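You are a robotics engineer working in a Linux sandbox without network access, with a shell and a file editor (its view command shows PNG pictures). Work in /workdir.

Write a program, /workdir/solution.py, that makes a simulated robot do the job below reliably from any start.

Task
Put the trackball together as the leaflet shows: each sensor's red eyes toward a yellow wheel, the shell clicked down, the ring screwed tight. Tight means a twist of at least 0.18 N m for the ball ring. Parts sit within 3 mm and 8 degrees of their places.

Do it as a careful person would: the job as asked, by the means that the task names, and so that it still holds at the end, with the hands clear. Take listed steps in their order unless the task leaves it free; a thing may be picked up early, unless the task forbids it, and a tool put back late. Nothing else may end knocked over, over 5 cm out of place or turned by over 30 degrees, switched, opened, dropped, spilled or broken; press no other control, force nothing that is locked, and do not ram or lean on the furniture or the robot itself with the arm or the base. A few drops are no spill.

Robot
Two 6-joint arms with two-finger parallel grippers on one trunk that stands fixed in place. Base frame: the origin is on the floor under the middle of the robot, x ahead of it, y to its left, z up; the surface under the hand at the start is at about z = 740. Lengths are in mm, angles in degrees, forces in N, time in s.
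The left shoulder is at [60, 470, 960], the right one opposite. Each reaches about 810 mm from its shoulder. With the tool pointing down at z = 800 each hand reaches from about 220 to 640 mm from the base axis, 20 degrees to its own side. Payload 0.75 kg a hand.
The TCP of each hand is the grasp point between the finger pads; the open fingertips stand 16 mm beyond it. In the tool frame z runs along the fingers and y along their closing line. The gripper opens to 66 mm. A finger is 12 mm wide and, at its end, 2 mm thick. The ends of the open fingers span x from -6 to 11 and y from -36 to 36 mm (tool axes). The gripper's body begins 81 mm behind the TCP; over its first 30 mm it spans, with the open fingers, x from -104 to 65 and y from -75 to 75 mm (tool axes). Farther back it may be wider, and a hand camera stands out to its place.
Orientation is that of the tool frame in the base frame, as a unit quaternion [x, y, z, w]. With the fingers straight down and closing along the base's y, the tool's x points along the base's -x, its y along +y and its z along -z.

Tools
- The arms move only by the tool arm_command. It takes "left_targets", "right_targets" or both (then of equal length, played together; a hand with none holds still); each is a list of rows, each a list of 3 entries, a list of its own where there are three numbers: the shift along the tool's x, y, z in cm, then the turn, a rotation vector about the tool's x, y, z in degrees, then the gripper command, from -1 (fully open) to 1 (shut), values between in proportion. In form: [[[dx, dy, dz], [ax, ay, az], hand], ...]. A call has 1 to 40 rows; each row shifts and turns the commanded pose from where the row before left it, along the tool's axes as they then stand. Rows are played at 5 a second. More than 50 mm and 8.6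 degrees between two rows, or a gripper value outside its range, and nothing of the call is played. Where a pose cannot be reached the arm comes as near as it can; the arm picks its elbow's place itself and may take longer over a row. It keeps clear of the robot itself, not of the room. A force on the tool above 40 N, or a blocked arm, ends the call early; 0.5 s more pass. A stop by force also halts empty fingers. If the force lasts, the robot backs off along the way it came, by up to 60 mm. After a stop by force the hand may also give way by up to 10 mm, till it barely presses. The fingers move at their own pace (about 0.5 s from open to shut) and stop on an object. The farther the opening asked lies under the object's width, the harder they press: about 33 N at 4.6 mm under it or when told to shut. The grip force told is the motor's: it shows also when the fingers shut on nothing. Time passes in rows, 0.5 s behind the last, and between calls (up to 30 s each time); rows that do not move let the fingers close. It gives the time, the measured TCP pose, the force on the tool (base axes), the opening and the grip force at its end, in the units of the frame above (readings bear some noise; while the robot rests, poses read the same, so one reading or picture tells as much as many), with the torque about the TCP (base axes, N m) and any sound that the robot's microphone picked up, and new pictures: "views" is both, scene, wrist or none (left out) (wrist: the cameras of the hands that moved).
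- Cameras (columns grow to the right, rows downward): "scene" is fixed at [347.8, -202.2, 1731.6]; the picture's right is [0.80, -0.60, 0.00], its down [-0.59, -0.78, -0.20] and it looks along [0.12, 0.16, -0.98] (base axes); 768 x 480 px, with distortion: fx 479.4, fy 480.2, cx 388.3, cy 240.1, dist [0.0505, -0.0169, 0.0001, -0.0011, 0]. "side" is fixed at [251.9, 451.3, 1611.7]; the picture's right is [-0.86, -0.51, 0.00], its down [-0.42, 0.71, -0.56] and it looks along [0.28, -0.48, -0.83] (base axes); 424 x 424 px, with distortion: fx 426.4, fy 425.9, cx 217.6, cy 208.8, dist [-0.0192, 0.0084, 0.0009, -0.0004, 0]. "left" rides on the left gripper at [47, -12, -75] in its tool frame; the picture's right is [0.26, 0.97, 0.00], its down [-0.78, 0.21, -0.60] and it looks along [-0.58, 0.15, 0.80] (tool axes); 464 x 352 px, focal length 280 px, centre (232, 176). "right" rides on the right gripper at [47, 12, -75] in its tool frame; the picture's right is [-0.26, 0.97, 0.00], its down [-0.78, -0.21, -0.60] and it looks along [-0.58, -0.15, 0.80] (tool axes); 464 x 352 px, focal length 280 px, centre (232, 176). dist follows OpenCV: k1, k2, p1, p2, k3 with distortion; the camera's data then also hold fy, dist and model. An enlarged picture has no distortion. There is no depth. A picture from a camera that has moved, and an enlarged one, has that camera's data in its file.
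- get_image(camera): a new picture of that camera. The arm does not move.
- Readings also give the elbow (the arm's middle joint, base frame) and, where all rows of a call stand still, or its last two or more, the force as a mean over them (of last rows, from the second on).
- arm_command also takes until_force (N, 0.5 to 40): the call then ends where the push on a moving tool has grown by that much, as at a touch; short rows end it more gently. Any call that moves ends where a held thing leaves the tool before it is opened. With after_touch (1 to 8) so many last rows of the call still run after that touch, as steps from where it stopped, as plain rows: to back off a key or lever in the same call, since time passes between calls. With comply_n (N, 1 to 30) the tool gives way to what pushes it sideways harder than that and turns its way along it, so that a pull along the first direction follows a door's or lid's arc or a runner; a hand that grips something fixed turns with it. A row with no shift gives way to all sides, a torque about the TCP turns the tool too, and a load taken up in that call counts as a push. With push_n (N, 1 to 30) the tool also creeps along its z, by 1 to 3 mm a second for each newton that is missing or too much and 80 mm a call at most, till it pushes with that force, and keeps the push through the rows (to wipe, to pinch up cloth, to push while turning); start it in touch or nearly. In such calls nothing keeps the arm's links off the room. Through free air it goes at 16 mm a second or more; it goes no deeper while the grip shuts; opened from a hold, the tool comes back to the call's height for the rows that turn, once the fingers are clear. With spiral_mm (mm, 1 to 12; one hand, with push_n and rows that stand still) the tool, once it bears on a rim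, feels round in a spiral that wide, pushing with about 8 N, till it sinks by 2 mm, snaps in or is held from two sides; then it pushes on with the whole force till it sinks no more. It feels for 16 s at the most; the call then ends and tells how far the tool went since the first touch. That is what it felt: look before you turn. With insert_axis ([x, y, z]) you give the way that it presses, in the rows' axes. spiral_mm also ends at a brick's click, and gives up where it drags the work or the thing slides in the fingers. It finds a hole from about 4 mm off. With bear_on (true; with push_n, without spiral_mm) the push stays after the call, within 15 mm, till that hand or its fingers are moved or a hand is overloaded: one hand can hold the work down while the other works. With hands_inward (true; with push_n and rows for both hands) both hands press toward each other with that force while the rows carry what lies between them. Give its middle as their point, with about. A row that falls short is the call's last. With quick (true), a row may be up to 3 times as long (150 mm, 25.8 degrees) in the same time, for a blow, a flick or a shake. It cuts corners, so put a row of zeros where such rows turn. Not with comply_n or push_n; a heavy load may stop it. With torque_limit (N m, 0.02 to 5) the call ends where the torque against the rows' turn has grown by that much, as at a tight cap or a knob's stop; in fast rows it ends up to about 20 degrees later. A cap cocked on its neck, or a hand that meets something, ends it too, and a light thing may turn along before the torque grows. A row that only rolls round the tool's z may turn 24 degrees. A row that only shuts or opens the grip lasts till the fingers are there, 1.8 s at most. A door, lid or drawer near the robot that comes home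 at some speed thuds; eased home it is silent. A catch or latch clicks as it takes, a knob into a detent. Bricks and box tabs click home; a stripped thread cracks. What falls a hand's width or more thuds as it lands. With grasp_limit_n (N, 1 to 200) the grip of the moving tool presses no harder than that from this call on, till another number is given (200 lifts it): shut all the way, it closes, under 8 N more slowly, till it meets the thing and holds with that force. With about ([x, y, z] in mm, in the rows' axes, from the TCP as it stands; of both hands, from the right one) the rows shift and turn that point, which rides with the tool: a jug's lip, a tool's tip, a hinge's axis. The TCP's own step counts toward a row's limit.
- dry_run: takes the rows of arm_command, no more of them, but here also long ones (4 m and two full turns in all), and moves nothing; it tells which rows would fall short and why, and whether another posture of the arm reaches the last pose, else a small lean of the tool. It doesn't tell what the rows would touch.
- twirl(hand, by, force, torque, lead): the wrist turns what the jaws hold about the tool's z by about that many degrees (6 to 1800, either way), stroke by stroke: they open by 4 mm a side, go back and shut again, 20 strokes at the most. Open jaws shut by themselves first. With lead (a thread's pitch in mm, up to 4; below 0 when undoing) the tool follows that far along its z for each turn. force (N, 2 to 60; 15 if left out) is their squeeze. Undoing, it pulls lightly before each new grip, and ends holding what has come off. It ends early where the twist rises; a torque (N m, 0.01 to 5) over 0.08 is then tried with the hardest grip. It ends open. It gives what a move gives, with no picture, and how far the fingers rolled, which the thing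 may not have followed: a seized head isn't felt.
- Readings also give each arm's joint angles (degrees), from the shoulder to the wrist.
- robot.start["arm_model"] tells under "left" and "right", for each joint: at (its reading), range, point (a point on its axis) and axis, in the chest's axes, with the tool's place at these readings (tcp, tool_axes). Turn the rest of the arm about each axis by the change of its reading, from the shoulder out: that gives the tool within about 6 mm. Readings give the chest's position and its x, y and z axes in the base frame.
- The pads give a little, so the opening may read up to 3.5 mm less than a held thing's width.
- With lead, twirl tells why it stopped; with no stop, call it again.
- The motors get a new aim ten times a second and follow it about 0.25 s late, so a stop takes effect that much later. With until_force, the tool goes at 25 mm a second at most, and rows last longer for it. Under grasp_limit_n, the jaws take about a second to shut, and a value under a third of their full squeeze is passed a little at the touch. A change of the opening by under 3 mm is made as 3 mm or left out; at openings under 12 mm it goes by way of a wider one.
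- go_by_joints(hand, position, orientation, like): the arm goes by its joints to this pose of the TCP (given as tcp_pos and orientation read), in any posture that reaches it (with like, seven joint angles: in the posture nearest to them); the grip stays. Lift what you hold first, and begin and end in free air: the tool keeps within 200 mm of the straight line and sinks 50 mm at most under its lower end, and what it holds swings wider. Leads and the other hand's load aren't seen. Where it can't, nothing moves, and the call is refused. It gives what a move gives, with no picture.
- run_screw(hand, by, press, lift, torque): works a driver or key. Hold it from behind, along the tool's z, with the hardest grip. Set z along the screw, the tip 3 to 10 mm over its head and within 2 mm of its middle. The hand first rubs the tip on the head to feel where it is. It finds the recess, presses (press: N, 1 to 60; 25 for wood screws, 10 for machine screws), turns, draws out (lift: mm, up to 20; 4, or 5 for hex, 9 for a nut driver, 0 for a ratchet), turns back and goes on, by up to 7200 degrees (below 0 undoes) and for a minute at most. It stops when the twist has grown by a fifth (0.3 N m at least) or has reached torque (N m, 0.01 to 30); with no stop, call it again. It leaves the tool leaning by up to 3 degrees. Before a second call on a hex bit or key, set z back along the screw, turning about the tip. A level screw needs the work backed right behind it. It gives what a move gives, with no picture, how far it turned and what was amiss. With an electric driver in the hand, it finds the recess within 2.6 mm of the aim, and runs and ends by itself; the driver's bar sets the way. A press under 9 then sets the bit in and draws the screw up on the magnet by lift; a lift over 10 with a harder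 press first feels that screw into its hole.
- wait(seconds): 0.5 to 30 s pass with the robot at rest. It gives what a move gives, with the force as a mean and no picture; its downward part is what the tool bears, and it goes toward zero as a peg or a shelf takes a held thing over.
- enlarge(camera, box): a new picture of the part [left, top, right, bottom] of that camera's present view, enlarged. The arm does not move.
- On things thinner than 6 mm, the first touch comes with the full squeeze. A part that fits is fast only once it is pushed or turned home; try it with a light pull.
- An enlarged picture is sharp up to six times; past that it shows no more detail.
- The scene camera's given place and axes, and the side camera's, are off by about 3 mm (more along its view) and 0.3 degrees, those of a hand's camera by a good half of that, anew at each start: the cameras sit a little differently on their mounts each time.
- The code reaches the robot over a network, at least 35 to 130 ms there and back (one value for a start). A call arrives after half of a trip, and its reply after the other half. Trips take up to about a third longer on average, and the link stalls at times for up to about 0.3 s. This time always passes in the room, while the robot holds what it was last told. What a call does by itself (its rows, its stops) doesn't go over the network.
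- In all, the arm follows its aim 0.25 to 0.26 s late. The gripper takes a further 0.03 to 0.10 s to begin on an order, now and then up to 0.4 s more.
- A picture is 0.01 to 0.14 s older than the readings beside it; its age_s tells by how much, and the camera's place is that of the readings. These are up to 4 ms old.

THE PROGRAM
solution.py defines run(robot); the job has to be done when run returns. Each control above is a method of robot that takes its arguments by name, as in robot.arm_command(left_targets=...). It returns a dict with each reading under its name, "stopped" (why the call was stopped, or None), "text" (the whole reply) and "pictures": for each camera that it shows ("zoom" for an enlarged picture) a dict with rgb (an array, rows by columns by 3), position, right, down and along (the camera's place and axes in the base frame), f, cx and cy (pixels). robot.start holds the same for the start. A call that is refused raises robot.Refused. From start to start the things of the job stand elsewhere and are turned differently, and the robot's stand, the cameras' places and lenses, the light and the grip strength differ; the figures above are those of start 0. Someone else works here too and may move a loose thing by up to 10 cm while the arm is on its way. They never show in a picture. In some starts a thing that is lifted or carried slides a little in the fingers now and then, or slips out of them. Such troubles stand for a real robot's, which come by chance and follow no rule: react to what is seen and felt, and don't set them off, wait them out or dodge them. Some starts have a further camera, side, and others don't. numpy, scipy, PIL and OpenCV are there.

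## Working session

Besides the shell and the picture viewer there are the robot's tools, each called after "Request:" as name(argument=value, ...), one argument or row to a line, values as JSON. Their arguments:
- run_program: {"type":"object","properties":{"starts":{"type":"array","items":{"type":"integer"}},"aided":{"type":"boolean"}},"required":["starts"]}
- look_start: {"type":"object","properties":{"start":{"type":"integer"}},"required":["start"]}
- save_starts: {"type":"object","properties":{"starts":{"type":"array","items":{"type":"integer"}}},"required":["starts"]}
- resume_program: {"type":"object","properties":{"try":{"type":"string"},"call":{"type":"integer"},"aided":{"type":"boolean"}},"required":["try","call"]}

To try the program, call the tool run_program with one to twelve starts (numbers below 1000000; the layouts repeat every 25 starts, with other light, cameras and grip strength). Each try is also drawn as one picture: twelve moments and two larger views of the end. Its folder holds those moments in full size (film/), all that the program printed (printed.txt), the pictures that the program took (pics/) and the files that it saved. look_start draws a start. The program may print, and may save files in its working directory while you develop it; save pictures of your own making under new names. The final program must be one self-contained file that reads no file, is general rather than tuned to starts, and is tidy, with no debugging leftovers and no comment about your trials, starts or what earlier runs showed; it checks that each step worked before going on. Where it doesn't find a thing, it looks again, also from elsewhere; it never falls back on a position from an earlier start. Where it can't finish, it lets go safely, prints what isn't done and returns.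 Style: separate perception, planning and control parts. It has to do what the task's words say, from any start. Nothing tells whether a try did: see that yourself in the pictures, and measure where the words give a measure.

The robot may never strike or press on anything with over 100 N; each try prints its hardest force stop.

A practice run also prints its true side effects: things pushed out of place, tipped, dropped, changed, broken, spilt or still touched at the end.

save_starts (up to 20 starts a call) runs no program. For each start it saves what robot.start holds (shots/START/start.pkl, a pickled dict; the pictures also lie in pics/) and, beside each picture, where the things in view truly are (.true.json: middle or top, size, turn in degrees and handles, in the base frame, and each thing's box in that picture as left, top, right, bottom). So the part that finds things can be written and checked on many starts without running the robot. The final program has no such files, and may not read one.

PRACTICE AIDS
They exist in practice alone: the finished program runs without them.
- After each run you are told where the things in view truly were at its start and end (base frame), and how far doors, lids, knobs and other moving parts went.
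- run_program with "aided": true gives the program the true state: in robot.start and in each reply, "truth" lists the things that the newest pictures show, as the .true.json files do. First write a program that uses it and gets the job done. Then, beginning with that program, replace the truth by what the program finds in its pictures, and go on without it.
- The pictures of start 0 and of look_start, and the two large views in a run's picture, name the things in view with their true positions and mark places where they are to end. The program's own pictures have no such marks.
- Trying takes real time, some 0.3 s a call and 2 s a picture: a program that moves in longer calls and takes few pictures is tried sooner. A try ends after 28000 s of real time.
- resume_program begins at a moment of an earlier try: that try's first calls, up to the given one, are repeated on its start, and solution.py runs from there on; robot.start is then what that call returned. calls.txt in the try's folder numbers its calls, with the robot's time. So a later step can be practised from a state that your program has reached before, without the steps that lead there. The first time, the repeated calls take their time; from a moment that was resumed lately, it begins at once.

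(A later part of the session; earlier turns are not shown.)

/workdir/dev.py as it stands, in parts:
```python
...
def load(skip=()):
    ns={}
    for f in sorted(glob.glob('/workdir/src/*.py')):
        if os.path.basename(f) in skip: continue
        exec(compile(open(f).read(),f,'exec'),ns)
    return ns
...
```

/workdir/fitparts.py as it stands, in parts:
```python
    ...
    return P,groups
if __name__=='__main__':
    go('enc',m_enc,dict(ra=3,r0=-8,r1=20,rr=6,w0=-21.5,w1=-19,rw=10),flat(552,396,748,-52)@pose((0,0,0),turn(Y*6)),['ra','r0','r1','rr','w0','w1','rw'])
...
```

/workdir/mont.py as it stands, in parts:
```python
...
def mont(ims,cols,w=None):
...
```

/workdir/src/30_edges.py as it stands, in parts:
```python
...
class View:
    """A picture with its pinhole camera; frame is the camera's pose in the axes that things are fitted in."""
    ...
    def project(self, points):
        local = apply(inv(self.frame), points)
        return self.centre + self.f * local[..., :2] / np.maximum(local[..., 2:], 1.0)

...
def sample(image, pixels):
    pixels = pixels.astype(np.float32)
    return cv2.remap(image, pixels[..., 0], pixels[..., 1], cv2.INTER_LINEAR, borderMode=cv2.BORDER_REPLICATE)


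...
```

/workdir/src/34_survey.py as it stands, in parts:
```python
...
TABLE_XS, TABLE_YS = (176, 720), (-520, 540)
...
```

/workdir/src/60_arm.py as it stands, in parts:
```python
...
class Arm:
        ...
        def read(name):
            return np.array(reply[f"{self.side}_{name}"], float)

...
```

Request:
run_program(
  starts=[13,14,15,16,17,18,19,20,21,22,23,24],
  aided=true,
)

```text
start 13: the program ran to its end; ended at 5 s after 11 calls; force stops 0; side effects: none; picture: runs/032_start13/film.png
truly, at the start (base frame, mm): trackball base middle [579.0, -27.0, 752.0], turned -25.0 degrees; encoder roller middle [586.0, 164.0, 758.0], turned -78.0 degrees; sensor board middle [552.0, 118.0, 762.0], turned -90.0 degrees; encoder roller middle [518.0, 208.0, 763.0], turned -90.0 degrees; sensor board middle [478.0, 118.0, 762.0], turned -90.0 degrees; idler roller middle [406.0, 183.0, 746.0], turned 77.0 degrees; tracker ball middle [567.0, -331.0, 773.0], turned -102.0 degrees; trackball shell middle [550.0, -208.0, 766.0], turned -102.0 degrees; ball ring middle [440.0, -323.0, 752.0], turned -89.0 degrees; roller holder middle [520.0, 170.0, 754.0], turned -90.0 degrees; shell holder middle [547.0, -253.0, 754.0], turned -102.0 degrees
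truly, at the end (base frame, mm): trackball base middle [579.0, -27.0, 752.0], turned -25.0 degrees; encoder roller middle [586.0, 164.0, 758.0], turned -78.0 degrees; sensor board middle [552.0, 118.0, 762.0], turned -90.0 degrees; encoder roller middle [518.0, 208.0, 763.0], turned -90.0 degrees; sensor board middle [478.0, 118.0, 762.0], turned -90.0 degrees; idler roller middle [406.0, 183.0, 746.0], turned 77.0 degrees; tracker ball middle [567.0, -331.0, 773.0], turned -102.0 degrees; trackball shell middle [550.0, -208.0, 766.0], turned -102.0 degrees; ball ring middle [440.0, -323.0, 752.0], turned -89.0 degrees
8

start 14: the program ran to its end; ended at 4 s after 9 calls; force stops 0; side effects: none; picture: runs/032_start14/film.png
truly, at the start (base frame, mm): trackball base middle [517.0, 21.0, 752.0], turned -95.0 degrees; encoder roller middle [565.0, 258.0, 763.0], turned -90.0 degrees; sensor board middle [552.0, 168.0, 762.0], turned -90.0 degrees; encoder roller middle [518.0, 258.0, 763.0], turned -90.0 degrees; sensor board middle [478.0, 168.0, 762.0], turned -90.0 degrees; idler roller middle [439.0, 164.0, 756.0], turned -75.0 degrees; tracker ball middle [552.0, -238.0, 769.0], turned 64.0 degrees; trackball shell middle [463.0, -169.0, 766.0], turned 107.0 degrees; ball ring middle [439.0, -291.0, 752.0], turned 127.0 degrees; shell holder middle [527.0, -200.0, 754.0], turned -89.0 degrees; roller holder middle [520.0, 220.0, 754.0], turned -90.0 degrees; trackball leaflet middle [772.0, 88.0, 873.0], turned -97.0 degrees
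truly, at the end (base frame, mm): trackball base middle [517.0, 21.0, 752.0], turned -95.0 degrees; encoder roller middle [565.0, 258.0, 763.0], turned -90.0 degrees; sensor board middle [552.0, 168.0, 762.0], turned -90.0 degrees; encoder roller middle [518.0, 258.0, 763.0], turned -90.0 degrees; sensor board middle [478.0, 168.0, 762.0], turned -90.0 degrees; idler roller middle [439.0, 164.0, 756.0], turned -75.0 degrees; tracker ball middle [552.0, -238.0, 769.0], turned 64.0 degrees; trackball shell middle [463.0, -169.0, 766.0], turned 107.0 degrees; ball ring middle [439.0, -291.0, 752.0], turned 127.0 degrees
6

start 15: the program ran to its end; ended at 4 s after 9 calls; force stops 0; side effects: none; picture: runs/032_start15/film.png
truly, at the start (base frame, mm): trackball base middle [473.0, 28.0, 752.0], turned 142.0 degrees; encoder roller middle [561.0, 362.0, 748.0], turned -25.0 degrees; sensor board middle [576.0, 165.0, 762.0], turned -91.0 degrees; encoder roller middle [412.0, 233.0, 748.0], turned 67.0 degrees; sensor board middle [502.0, 166.0, 762.0], turned -91.0 degrees; idler roller middle [514.0, 253.0, 756.0], turned -37.0 degrees; tracker ball middle [606.0, -318.0, 769.0], turned -55.0 degrees; trackball shell middle [485.0, -164.0, 766.0], turned -14.0 degrees; ball ring middle [483.0, -296.0, 754.0], turned -13.0 degrees; shell holder middle [564.0, -207.0, 754.0], turned -91.0 degrees; roller holder middle [545.0, 218.0, 754.0], turned -91.0 degrees
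truly, at the end (base frame, mm): trackball base middle [473.0, 28.0, 752.0], turned 142.0 degrees; encoder roller middle [561.0, 362.0, 748.0], turned -25.0 degrees; sensor board middle [576.0, 165.0, 762.0], turned -91.0 degrees; encoder roller middle [412.0, 233.0, 748.0], turned 67.0 degrees; sensor board middle [502.0, 166.0, 762.0], turned -91.0 degrees; idler roller middle [514.0, 253.0, 756.0], turned -37.0 degrees; tracker ball middle [606.0, -318.0, 769.0], turned -55.0 degrees; trackball shell middle [485.0, -164.0, 766.0], turned -14.0 degrees; ball ring middle [483.0, -296.0, 754.0], turned -13.0 degrees
6

start 16: the program ran to its end; ended at 4 s after 9 calls; force stops 0; side effects: none; picture: runs/032_start16/film.png
truly, at the start (base frame, mm): trackball base middle [540.0, 40.0, 752.0], turned -104.0 degrees; encoder roller middle [522.0, 202.0, 758.0], turned -4.0 degrees; sensor board middle [540.0, 166.0, 762.0], turned -91.0 degrees; encoder roller middle [499.0, 363.0, 748.0], turned -25.0 degrees; sensor board middle [466.0, 167.0, 762.0], turned -91.0 degrees; idler roller middle [431.0, 282.0, 756.0], turned -57.0 degrees; tracker ball middle [556.0, -278.0, 773.0], turned -97.0 degrees; trackball shell middle [470.0, -129.0, 764.0], turned -55.0 degrees; ball ring middle [443.0, -288.0, 753.0], turned -48.0 degrees; shell holder middle [529.0, -202.0, 754.0], turned -97.0 degrees; roller holder middle [509.0, 219.0, 754.0], turned -91.0 degrees
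truly, at the end (base frame, mm): trackball base middle [540.0, 40.0, 752.0], turned -104.0 degrees; encoder roller middle [522.0, 202.0, 758.0], turned -4.0 degrees; sensor board middle [540.0, 166.0, 762.0], turned -91.0 degrees; encoder roller middle [499.0, 363.0, 748.0], turned -25.0 degrees; sensor board middle [466.0, 167.0, 762.0], turned -91.0 degrees; idler roller middle [431.0, 282.0, 756.0], turned -57.0 degrees; tracker ball middle [556.0, -278.0, 773.0], turned -97.0 degrees; trackball shell middle [470.0, -129.0, 764.0], turned -55.0 degrees; ball ring middle [443.0, -288.0, 753.0], turned -48.0 degrees
6

start 17: the program ran to its end; ended at 4 s after 10 calls; force stops 0; side effects: none; picture: runs/032_start17/film.png
truly, at the start (base frame, mm): trackball base middle [514.0, 32.0, 752.0], turned 139.0 degrees; encoder roller middle [565.0, 279.0, 748.0], turned 97.0 degrees; sensor board middle [502.0, 168.0, 762.0], turned -90.0 degrees; encoder roller middle [360.0, 182.0, 748.0], turned 69.0 degrees; sensor board middle [428.0, 168.0, 762.0], turned -90.0 degrees; idler roller middle [395.0, 243.0, 756.0], turned 52.0 degrees; tracker ball middle [500.0, -317.0, 769.0], turned 9.0 degrees; trackball shell middle [399.0, -148.0, 765.0], turned 164.0 degrees; ball ring middle [415.0, -272.0, 755.0], turned 86.0 degrees; shell holder middle [462.0, -207.0, 754.0], turned -94.0 degrees; roller holder middle [470.0, 220.0, 754.0], turned -90.0 degrees
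truly, at the end (base frame, mm): trackball base middle [514.0, 32.0, 752.0], turned 139.0 degrees; encoder roller middle [565.0, 279.0, 748.0], turned 97.0 degrees; sensor board middle [502.0, 168.0, 762.0], turned -90.0 degrees; encoder roller middle [360.0, 182.0, 748.0], turned 69.0 degrees; sensor board middle [428.0, 168.0, 762.0], turned -90.0 degrees; idler roller middle [395.0, 243.0, 756.0], turned 52.0 degrees; tracker ball middle [500.0, -317.0, 769.0], turned 9.0 degrees; trackball shell middle [399.0, -148.0, 765.0], turned 164.0 degrees; ball ring middle [415.0, -272.0, 755.0], turned 86.0 degrees; shell holder middle [462.0, -207.0, 754.0], turned -94.0 degrees; roller holder middle [470.0, 220.0, 754.0], turned -90.0 degrees
7

start 18: the program ran to its end; ended at 5 s after 9 calls; force stops 0; side effects: none; picture: runs/032_start18/film.png
truly, at the start (base frame, mm): trackball base middle [534.0, 30.0, 752.0], turned -91.0 degrees; encoder roller middle [427.0, 199.0, 758.0], turned -175.0 degrees; sensor board middle [537.0, 168.0, 762.0], turned -83.0 degrees; encoder roller middle [607.0, 140.0, 748.0], turned 102.0 degrees; sensor board middle [463.0, 159.0, 762.0], turned -83.0 degrees; idler roller middle [440.0, 247.0, 763.0], turned -83.0 degrees; tracker ball middle [531.0, -259.0, 769.0], turned -101.0 degrees; trackball shell middle [477.0, -141.0, 766.0], turned 65.0 degrees; ball ring middle [455.0, -286.0, 755.0], turned 72.0 degrees; roller holder middle [498.0, 216.0, 754.0], turned -83.0 degrees; shell holder middle [518.0, -189.0, 754.0], turned -77.0 degrees
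truly, at the end (base frame, mm): trackball base middle [534.0, 30.0, 752.0], turned -91.0 degrees; encoder roller middle [427.0, 199.0, 758.0], turned -175.0 degrees; sensor board middle [537.0, 168.0, 762.0], turned -83.0 degrees; encoder roller middle [607.0, 140.0, 748.0], turned 102.0 degrees; sensor board middle [463.0, 159.0, 762.0], turned -83.0 degrees; idler roller middle [440.0, 247.0, 763.0], turned -83.0 degrees; tracker ball middle [531.0, -259.0, 769.0], turned -101.0 degrees; trackball shell middle [477.0, -141.0, 766.0], turned 65.0 degrees; ball ring middle [455.0, -286.0, 755.0], turned 72.0 degrees; roller holder middle [498.0, 216.0, 754.0], turned -83.0 degrees
6

start 19: the program ran to its end; ended at 4 s after 9 calls; force stops 0; side effects: none; picture: runs/032_start19/film.png
truly, at the start (base frame, mm): trackball base middle [569.0, -24.0, 752.0], turned 103.0 degrees; encoder roller middle [453.0, 281.0, 748.0], turned -5.0 degrees; sensor board middle [573.0, 120.0, 762.0], turned -80.0 degrees; encoder roller middle [505.0, 143.0, 758.0], turned -161.0 degrees; sensor board middle [500.0, 107.0, 762.0], turned -80.0 degrees; idler roller middle [534.0, 56.0, 746.0], turned -27.0 degrees; tracker ball middle [566.0, -293.0, 769.0], turned 5.0 degrees; trackball shell middle [494.0, -179.0, 766.0], turned 76.0 degrees; ball ring middle [465.0, -348.0, 755.0], turned -138.0 degrees; shell holder middle [520.0, -250.0, 754.0], turned -90.0 degrees; roller holder middle [532.0, 166.0, 754.0], turned -80.0 degrees
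truly, at the end (base frame, mm): trackball base middle [569.0, -24.0, 752.0], turned 103.0 degrees; encoder roller middle [453.0, 281.0, 748.0], turned -5.0 degrees; sensor board middle [573.0, 120.0, 762.0], turned -80.0 degrees; encoder roller middle [505.0, 143.0, 758.0], turned -161.0 degrees; sensor board middle [500.0, 107.0, 762.0], turned -80.0 degrees; idler roller middle [534.0, 56.0, 746.0], turned -27.0 degrees; tracker ball middle [566.0, -293.0, 769.0], turned 5.0 degrees; trackball shell middle [494.0, -179.0, 766.0], turned 76.0 degrees; ball ring middle [465.0, -348.0, 755.0], turned -138.0 degrees
6

start 20: the program ran to its end; ended at 4 s after 12 calls; force stops 0; side effects: none; picture: runs/032_start20/film.png
truly, at the start (base frame, mm): trackball base middle [439.0, 23.0, 752.0], turned -171.0 degrees; encoder roller middle [469.0, 116.0, 748.0], turned -2.0 degrees; sensor board middle [577.0, 166.0, 762.0], turned -93.0 degrees; encoder roller middle [552.0, 396.0, 748.0], turned -52.0 degrees; sensor board middle [503.0, 170.0, 762.0], turned -93.0 degrees; idler roller middle [520.0, 234.0, 756.0], turned -75.0 degrees; tracker ball middle [544.0, -283.0, 773.0], turned -102.0 degrees; trackball shell middle [497.0, -147.0, 766.0], turned -15.0 degrees; ball ring middle [454.0, -308.0, 753.0], turned 167.0 degrees; shell holder middle [524.0, -205.0, 754.0], turned -102.0 degrees; roller holder middle [548.0, 220.0, 754.0], turned -93.0 degrees
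truly, at the end (base frame, mm): trackball base middle [439.0, 23.0, 752.0], turned -171.0 degrees; encoder roller middle [469.0, 116.0, 748.0], turned -2.0 degrees; sensor board middle [577.0, 166.0, 762.0], turned -93.0 degrees; encoder roller middle [552.0, 396.0, 748.0], turned -52.0 degrees; sensor board middle [503.0, 170.0, 762.0], turned -93.0 degrees; idler roller middle [520.0, 234.0, 756.0], turned -75.0 degrees; tracker ball middle [544.0, -283.0, 773.0], turned -102.0 degrees; trackball shell middle [497.0, -147.0, 766.0], turned -15.0 degrees; ball ring middle [454.0, -308.0, 753.0], turned 167.0 degrees
9

start 21: the program ran to its end; ended at 5 s after 10 calls; force stops 0; side effects: none; picture: runs/032_start21/film.png
truly, at the start (base frame, mm): trackball base middle [450.0, 36.0, 752.0], turned 56.0 degrees; encoder roller middle [565.0, 258.0, 763.0], turned -90.0 degrees; sensor board middle [552.0, 168.0, 762.0], turned -90.0 degrees; encoder roller middle [518.0, 258.0, 763.0], turned -90.0 degrees; sensor board middle [478.0, 168.0, 762.0], turned -90.0 degrees; idler roller middle [425.0, 165.0, 751.0], turned 168.0 degrees; tracker ball middle [561.0, -309.0, 769.0], turned -169.0 degrees; trackball shell middle [525.0, -160.0, 766.0], turned -89.0 degrees; ball ring middle [476.0, -310.0, 755.0], turned 42.0 degrees; shell holder middle [533.0, -205.0, 754.0], turned -89.0 degrees; roller holder middle [520.0, 220.0, 754.0], turned -90.0 degrees
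truly, at the end (base frame, mm): trackball base middle [450.0, 36.0, 752.0], turned 56.0 degrees; encoder roller middle [565.0, 258.0, 763.0], turned -90.0 degrees; sensor board middle [552.0, 168.0, 762.0], turned -90.0 degrees; encoder roller middle [518.0, 258.0, 763.0], turned -90.0 degrees; sensor board middle [478.0, 168.0, 762.0], turned -90.0 degrees; idler roller middle [425.0, 165.0, 751.0], turned 168.0 degrees; tracker ball middle [561.0, -309.0, 769.0], turned -169.0 degrees; trackball shell middle [525.0, -160.0, 766.0], turned -89.0 degrees; ball ring middle [476.0, -310.0, 755.0], turned 42.0 degrees
7

start 22: the program ran to its end; ended at 4 s after 11 calls; force stops 0; side effects: none; picture: runs/032_start22/film.png
truly, at the start (base frame, mm): trackball base middle [510.0, 41.0, 752.0], turned 119.0 degrees; encoder roller middle [515.0, 258.0, 763.0], turned -90.0 degrees; sensor board middle [502.0, 168.0, 762.0], turned -90.0 degrees; encoder roller middle [449.0, 280.0, 758.0], turned -78.0 degrees; sensor board middle [428.0, 168.0, 762.0], turned -90.0 degrees; idler roller middle [324.0, 292.0, 746.0], turned 93.0 degrees; tracker ball middle [475.0, -252.0, 769.0], turned -118.0 degrees; trackball shell middle [402.0, -130.0, 764.0], turned 166.0 degrees; ball ring middle [381.0, -289.0, 753.0], turned 116.0 degrees; shell holder middle [470.0, -200.0, 754.0], turned -90.0 degrees; roller holder middle [470.0, 220.0, 754.0], turned -90.0 degrees; trackball leaflet middle [725.0, 100.0, 873.0], turned -91.0 degrees
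truly, at the end (base frame, mm): trackball base middle [510.0, 41.0, 752.0], turned 119.0 degrees; encoder roller middle [515.0, 258.0, 763.0], turned -90.0 degrees; sensor board middle [502.0, 168.0, 762.0], turned -90.0 degrees; encoder roller middle [449.0, 280.0, 758.0], turned -78.0 degrees; sensor board middle [428.0, 168.0, 762.0], turned -90.0 degrees; idler roller middle [324.0, 292.0, 746.0], turned 93.0 degrees; tracker ball middle [475.0, -252.0, 769.0], turned -118.0 degrees; trackball shell middle [402.0, -130.0, 764.0], turned 166.0 degrees; ball ring middle [381.0, -289.0, 753.0], turned 116.0 degrees; roller holder middle [470.0, 220.0, 754.0], turned -90.0 degrees; shell holder middle [470.0, -200.0, 754.0], turned -90.0 degrees
8

start 23: the program ran to its end; ended at 4 s after 10 calls; force stops 0; side effects: none; picture: runs/032_start23/film.png
truly, at the start (base frame, mm): trackball base middle [455.0, 22.0, 752.0], turned -87.0 degrees; encoder roller middle [492.0, 254.0, 763.0], turned -92.0 degrees; sensor board middle [476.0, 164.0, 762.0], turned -92.0 degrees; encoder roller middle [445.0, 256.0, 763.0], turned -92.0 degrees; sensor board middle [402.0, 167.0, 762.0], turned -92.0 degrees; idler roller middle [416.0, 114.0, 746.0], turned 13.0 degrees; tracker ball middle [530.0, -250.0, 773.0], turned -82.0 degrees; trackball shell middle [402.0, -120.0, 764.0], turned -96.0 degrees; ball ring middle [400.0, -251.0, 753.0], turned -114.0 degrees; roller holder middle [446.0, 218.0, 754.0], turned -92.0 degrees; shell holder middle [485.0, -184.0, 754.0], turned -82.0 degrees
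truly, at the end (base frame, mm): trackball base middle [455.0, 22.0, 752.0], turned -87.0 degrees; encoder roller middle [492.0, 254.0, 763.0], turned -92.0 degrees; sensor board middle [476.0, 164.0, 762.0], turned -92.0 degrees; encoder roller middle [445.0, 256.0, 763.0], turned -92.0 degrees; sensor board middle [402.0, 167.0, 762.0], turned -92.0 degrees; idler roller middle [416.0, 114.0, 746.0], turned 13.0 degrees; tracker ball middle [530.0, -250.0, 773.0], turned -82.0 degrees; trackball shell middle [402.0, -120.0, 764.0], turned -96.0 degrees; ball ring middle [400.0, -251.0, 753.0], turned -114.0 degrees; roller holder middle [446.0, 218.0, 754.0], turned -92.0 degrees; shell holder middle [485.0, -184.0, 754.0], turned -82.0 degrees
7

start 24: the program ran to its end; ended at 4 s after 9 calls; force stops 0; side effects: none; picture: runs/032_start24/film.png
truly, at the start (base frame, mm): trackball base middle [530.0, 14.0, 752.0], turned -85.0 degrees; encoder roller middle [539.0, 216.0, 758.0], turned -40.0 degrees; sensor board middle [545.0, 148.0, 762.0], turned -97.0 degrees; encoder roller middle [442.0, 308.0, 748.0], turned 38.0 degrees; sensor board middle [472.0, 157.0, 762.0], turned -97.0 degrees; idler roller middle [555.0, 283.0, 756.0], turned -23.0 degrees; tracker ball middle [545.0, -274.0, 773.0], turned -93.0 degrees; trackball shell middle [474.0, -133.0, 766.0], turned 79.0 degrees; ball ring middle [440.0, -276.0, 755.0], turned 170.0 degrees; shell holder middle [513.0, -201.0, 754.0], turned -93.0 degrees; roller holder middle [520.0, 204.0, 754.0], turned -97.0 degrees
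truly, at the end (base frame, mm): trackball base middle [530.0, 14.0, 752.0], turned -85.0 degrees; encoder roller middle [539.0, 216.0, 758.0], turned -40.0 degrees; sensor board middle [545.0, 148.0, 762.0], turned -97.0 degrees; encoder roller middle [442.0, 308.0, 748.0], turned 38.0 degrees; sensor board middle [472.0, 157.0, 762.0], turned -97.0 degrees; idler roller middle [555.0, 283.0, 756.0], turned -23.0 degrees; tracker ball middle [545.0, -274.0, 773.0], turned -93.0 degrees; trackball shell middle [474.0, -133.0, 766.0], turned 79.0 degrees; ball ring middle [440.0, -276.0, 755.0], turned 170.0 degrees
6
```

```bash
cd /workdir
cat >> src/34_survey.py <<'E'


class Map:
    """The table as seen from straight above at the height of the small parts, one pixel to the millimetre."""

    HEIGHT = TABLE + 12

    def __init__(self, views):
        self.views = views
        xs, ys = np.meshgrid(np.arange(*TABLE_XS), np.arange(*TABLE_YS), indexing="ij")
        points = np.stack([xs, ys, np.full(xs.shape, self.HEIGHT)], -1)
        self.rgb, depth = np.zeros(points.shape, np.float32), np.zeros(xs.shape)
        for view in views:
            pixels = view.project(points)
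            inside = np.minimum(pixels + 1, view.size - pixels).min(-1)
            self.rgb[inside > depth] = sample(view.rgb, pixels)[inside > depth]
            depth = np.maximum(depth, inside)
        self.seen = depth > 0
E
cat > sv.py <<'E'
from lab import *
def load_sv(s):
    d=pickle.load(open(glob.glob(f'/workdir/runs/03[012]_start{s}/survey.pkl')[0],'rb'))
    T=json.load(open(f'/workdir/shots/{s}/pics/000_scene.true.json'))['things']
    T=list(d['truth'])
    for f in glob.glob(f'/workdir/shots/{s}/pics/*.true.json'):
        T+=[t for t in json.load(open(f))['things'] if not any(t['name']==u['name'] and np.allclose(t['centre'],u['centre'],atol=3) for u in T)]
    return [View(p) for p in d['tiles']],T,d['whole']
if __name__=='__main__':
    ims=[]
    for s in range(25):
        m=Map(load_sv(s)[0]); im=np.ascontiguousarray(m.rgb[::-1,::-1,::-1]).astype(np.uint8); cv2.putText(im,str(s),(10,530),0,2,(0,0,255),4); ims.append(im)
    cv2.imwrite('v/a.png',mont(ims,4,440))
E
python3 sv.py
```

```text
(no output)
```

View /workdir/v/a.png

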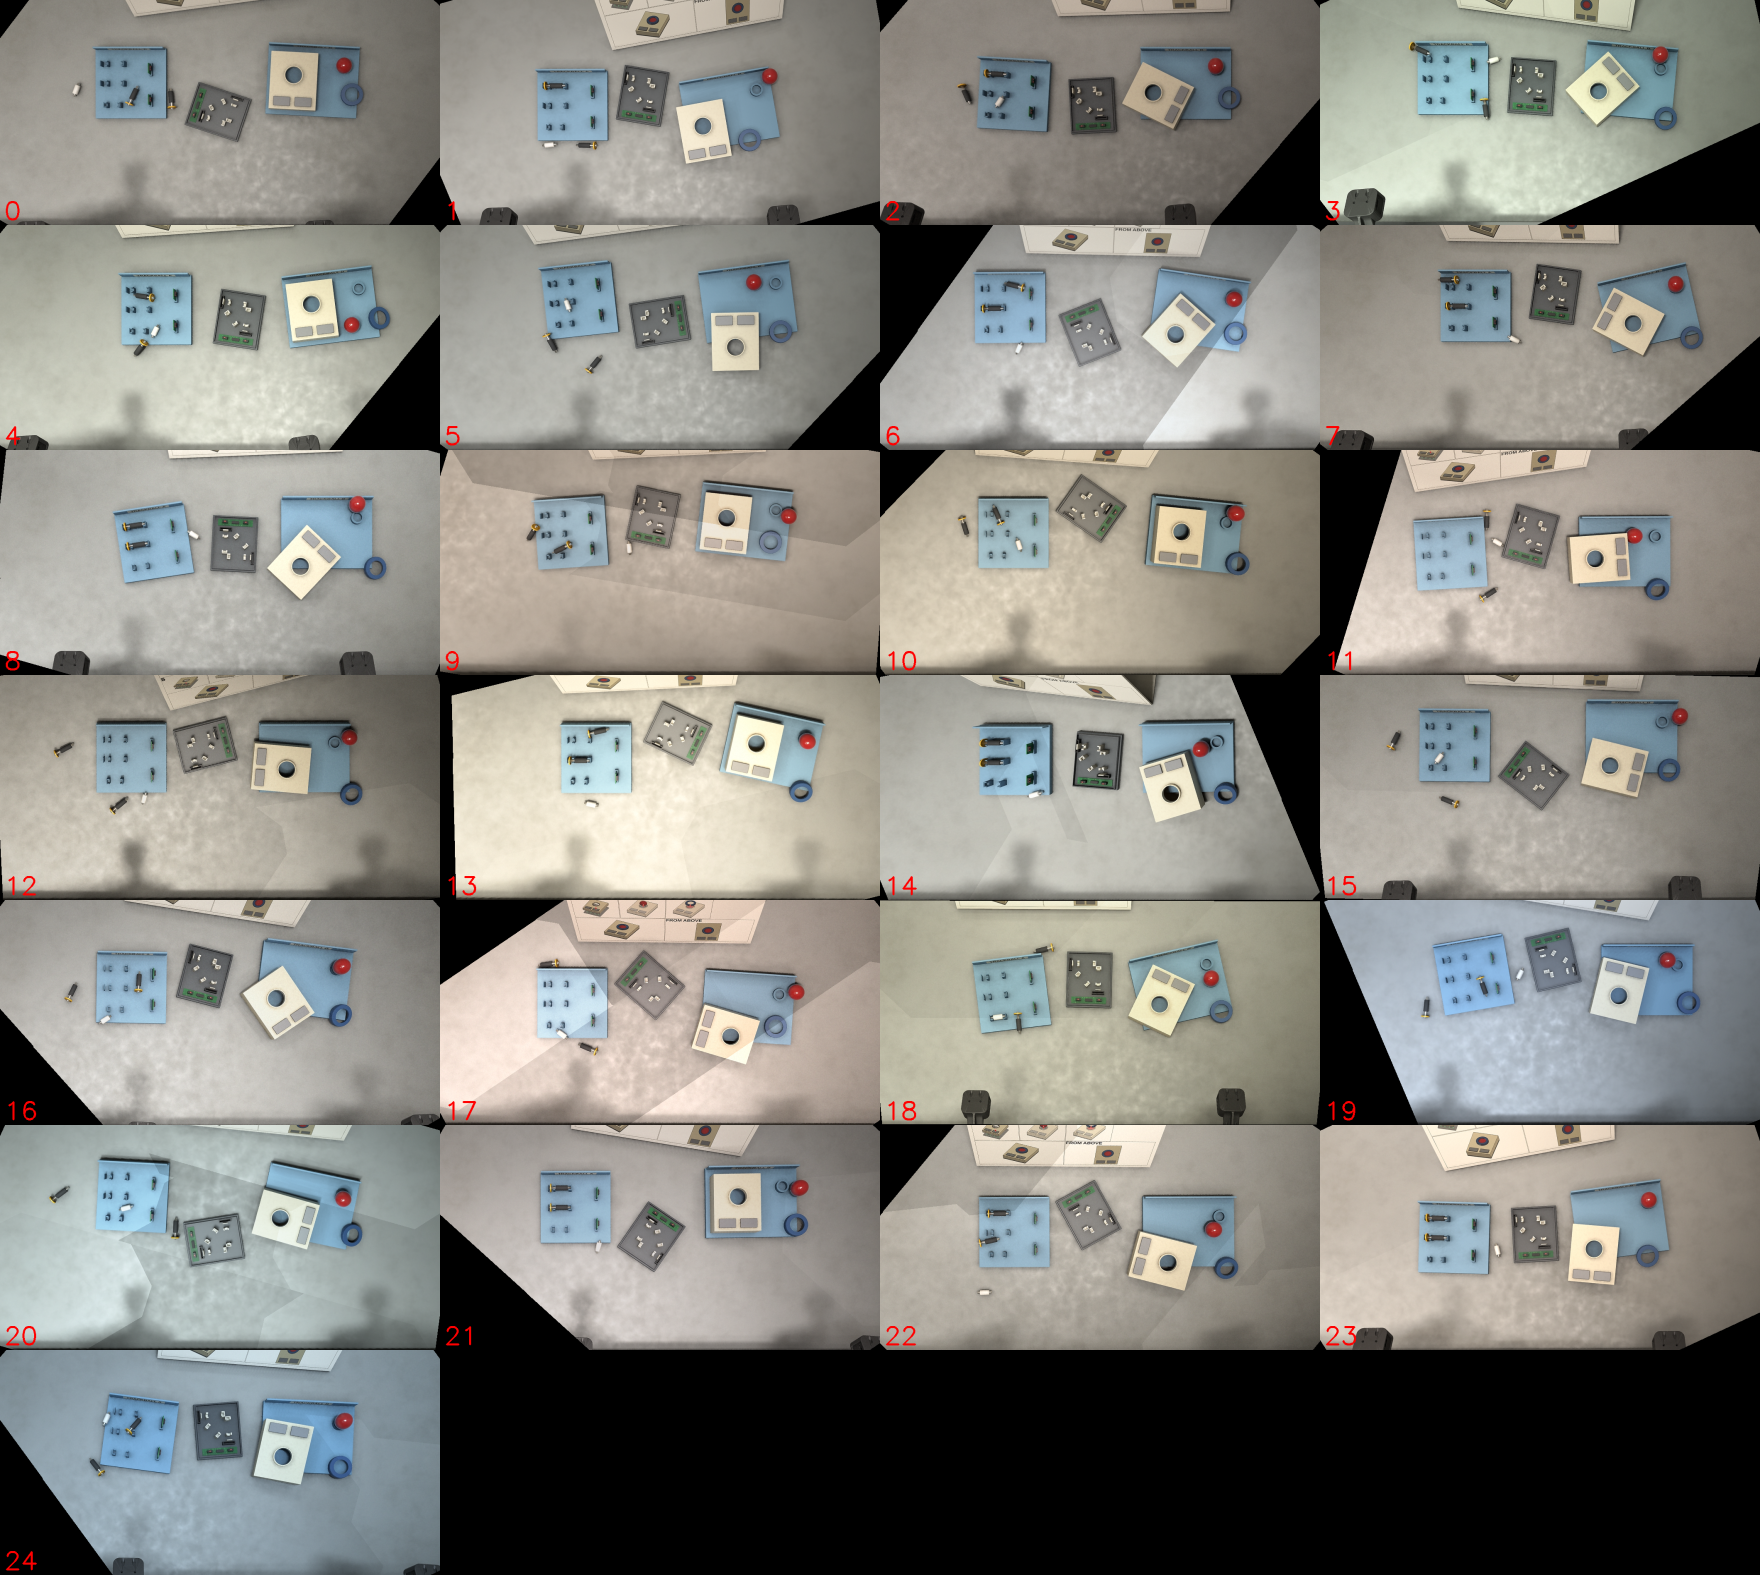

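```bash
cd /workdir; python3 - <<'E'
p='src/34_survey.py'; s=open(p).read()
s=s[:s.index('class Map')]+'''class Map:
    """The table from straight above, a pixel to the millimetre; tones are log colours relative to the bare table."""

    HEIGHT = TABLE + 12

    def __init__(self, views):
        self.views = views
        xs, ys = np.meshgrid(np.arange(*TABLE_XS), np.arange(*TABLE_YS), indexing="ij")
        points = np.stack([xs, ys, np.full(xs.shape, self.HEIGHT)], -1)
        log, depth = np.zeros(points.shape, np.float32), np.zeros(xs.shape)
        for view in views:
            pixels = view.project(points)
            inside = np.minimum(pixels + 1, view.size - pixels).min(-1)
            tile = np.log(sample(view.rgb, pixels).astype(np.float32) + DARK_LEVEL)
            shared = (inside > 1) & (depth > 1)
            if shared.sum() > 200:
                tile += np.median(log[shared] - tile[shared], 0)
            log[inside > depth] = tile[inside > depth]
            depth = np.maximum(depth, inside)
        self.seen = depth > 0
        self.tones = (log - self.bare_table(log)) * self.seen[..., None]

    def bare_table(self, log):
        """The table's log colour, filled in smoothly under the things on it."""
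        small, seen = log[::8, ::8], self.seen[::8, ::8]
        table = np.median(small[seen], 0) * np.ones_like(small)
        for blur, band in ((20, 0.3), (12, 0.2), (7, 0.14), (5, 0.1), (4, 0.1)):
            miss = small - table
            tint = np.linalg.norm(miss - miss.mean(-1, keepdims=True), axis=-1)
            weight = (seen * np.exp(-(miss.mean(-1) / band) ** 2 - (tint / 0.035) ** 2))[..., None].astype(np.float32)
            table = table + cv2.GaussianBlur(weight * miss, (0, 0), blur) / (cv2.GaussianBlur(weight, (0, 0), blur)[..., None] + 0.03)
        return cv2.resize(table, log.shape[1::-1])
'''
open(p,'w').write(s)
E
cat > /tmp/c.py <<'E'
import sys; sys.path.insert(0,'/workdir')
from sv import *
rows={k:[] for k in('idler roller','encoder roller','sensor board','ball ring')}; st={}
full=[]
for s in range(25):
    V,T,_=load_sv(s); m=Map(V); im=np.clip(150*np.exp(m.tones)-12,0,255).astype(np.uint8)[...,::-1]
    if s in(13,14,17,20): full.append(im[::-1,::-1])
    for k in rows:
        t=[t for t in T if t['name']==k][0]; x,y=int(t['centre'][0])-TABLE_XS[0],int(t['centre'][1])-TABLE_YS[0]
        rows[k].append(cv2.resize(im[x-36:x+36,y-36:y+36][::-1,::-1],None,fx=1.7,fy=1.7,interpolation=cv2.INTER_CUBIC))
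a=mont(sum([r+r[:1] for r in rows.values()],[]),13); b=mont(full,4,a.shape[1]//4); cv2.imwrite('/workdir/v/a.png',np.vstack([a[:,:b.shape[1]],b]))
E
python3 /tmp/c.py
```

```text
(no output)
```

View /workdir/v/a.png

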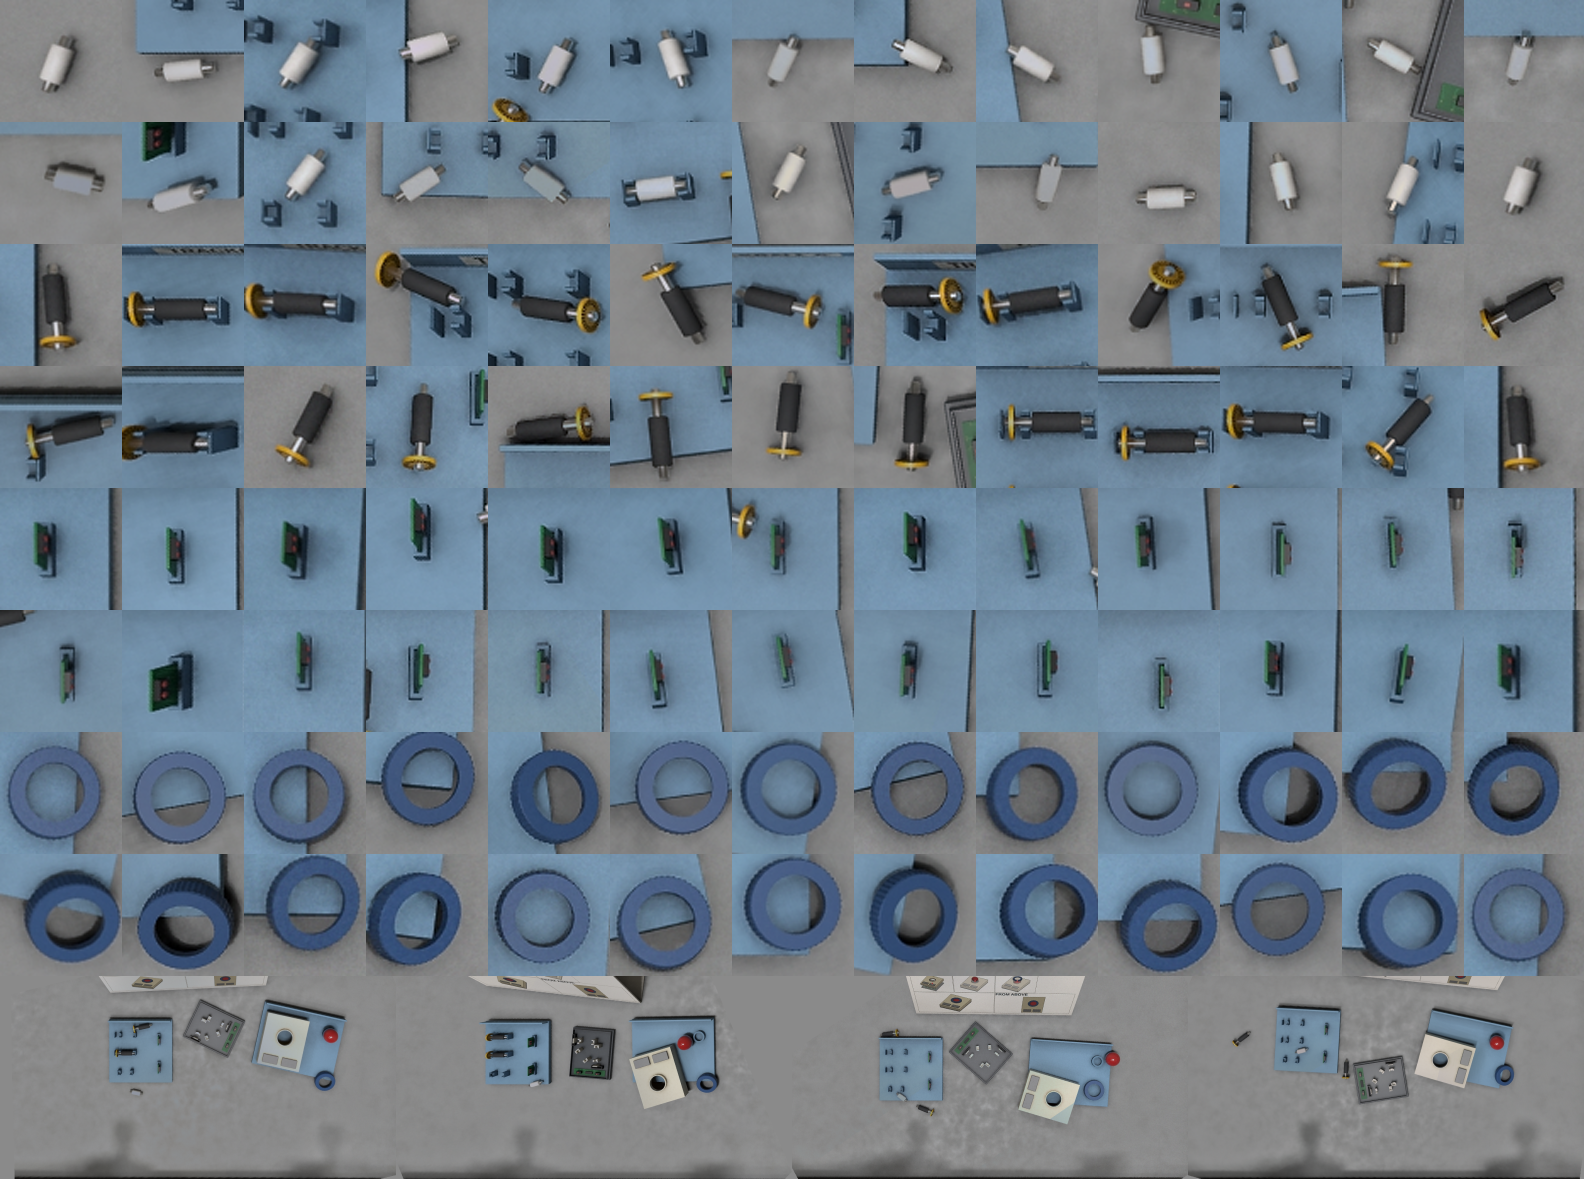

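```bash
cd /workdir; ls; ls src; wc -l src/*
```

```text
__pycache__
an1.py
an2.py
an3.py
an4.py
an5.py
an6.py
baseP.pkl
ckpt_a.pkl
ckpt_b.pkl
ckpt_c.pkl
dev.py
devlib.py
exp2.py
exp3.py
exp4.py
exp5.py
exp6.py
exp7.py
exp8.py
exp_ctl.py
fitbase.py
fitbase2.py
fitfinger.py
fitfinger0.py
fitparts.py
fitparts2.py
kin0.py
lab.py
mont.py
ortho.py
pics
runs
shots
showlog.py
solution.py
src
start0
sv.py
truths.py
v
00_head.py
05_const.py
10_geometry.py
20_shapes.py
30_edges.py
34_survey.py
36_handcam.py
40_chain.py
45_room.py
60_arm.py
    9 src/00_head.py
    2 src/05_const.py
  153 src/10_geometry.py
  119 src/20_shapes.py
  223 src/30_edges.py
   58 src/34_survey.py
   38 src/36_handcam.py
   69 src/40_chain.py
   57 src/45_room.py
  181 src/60_arm.py
  909 total
```

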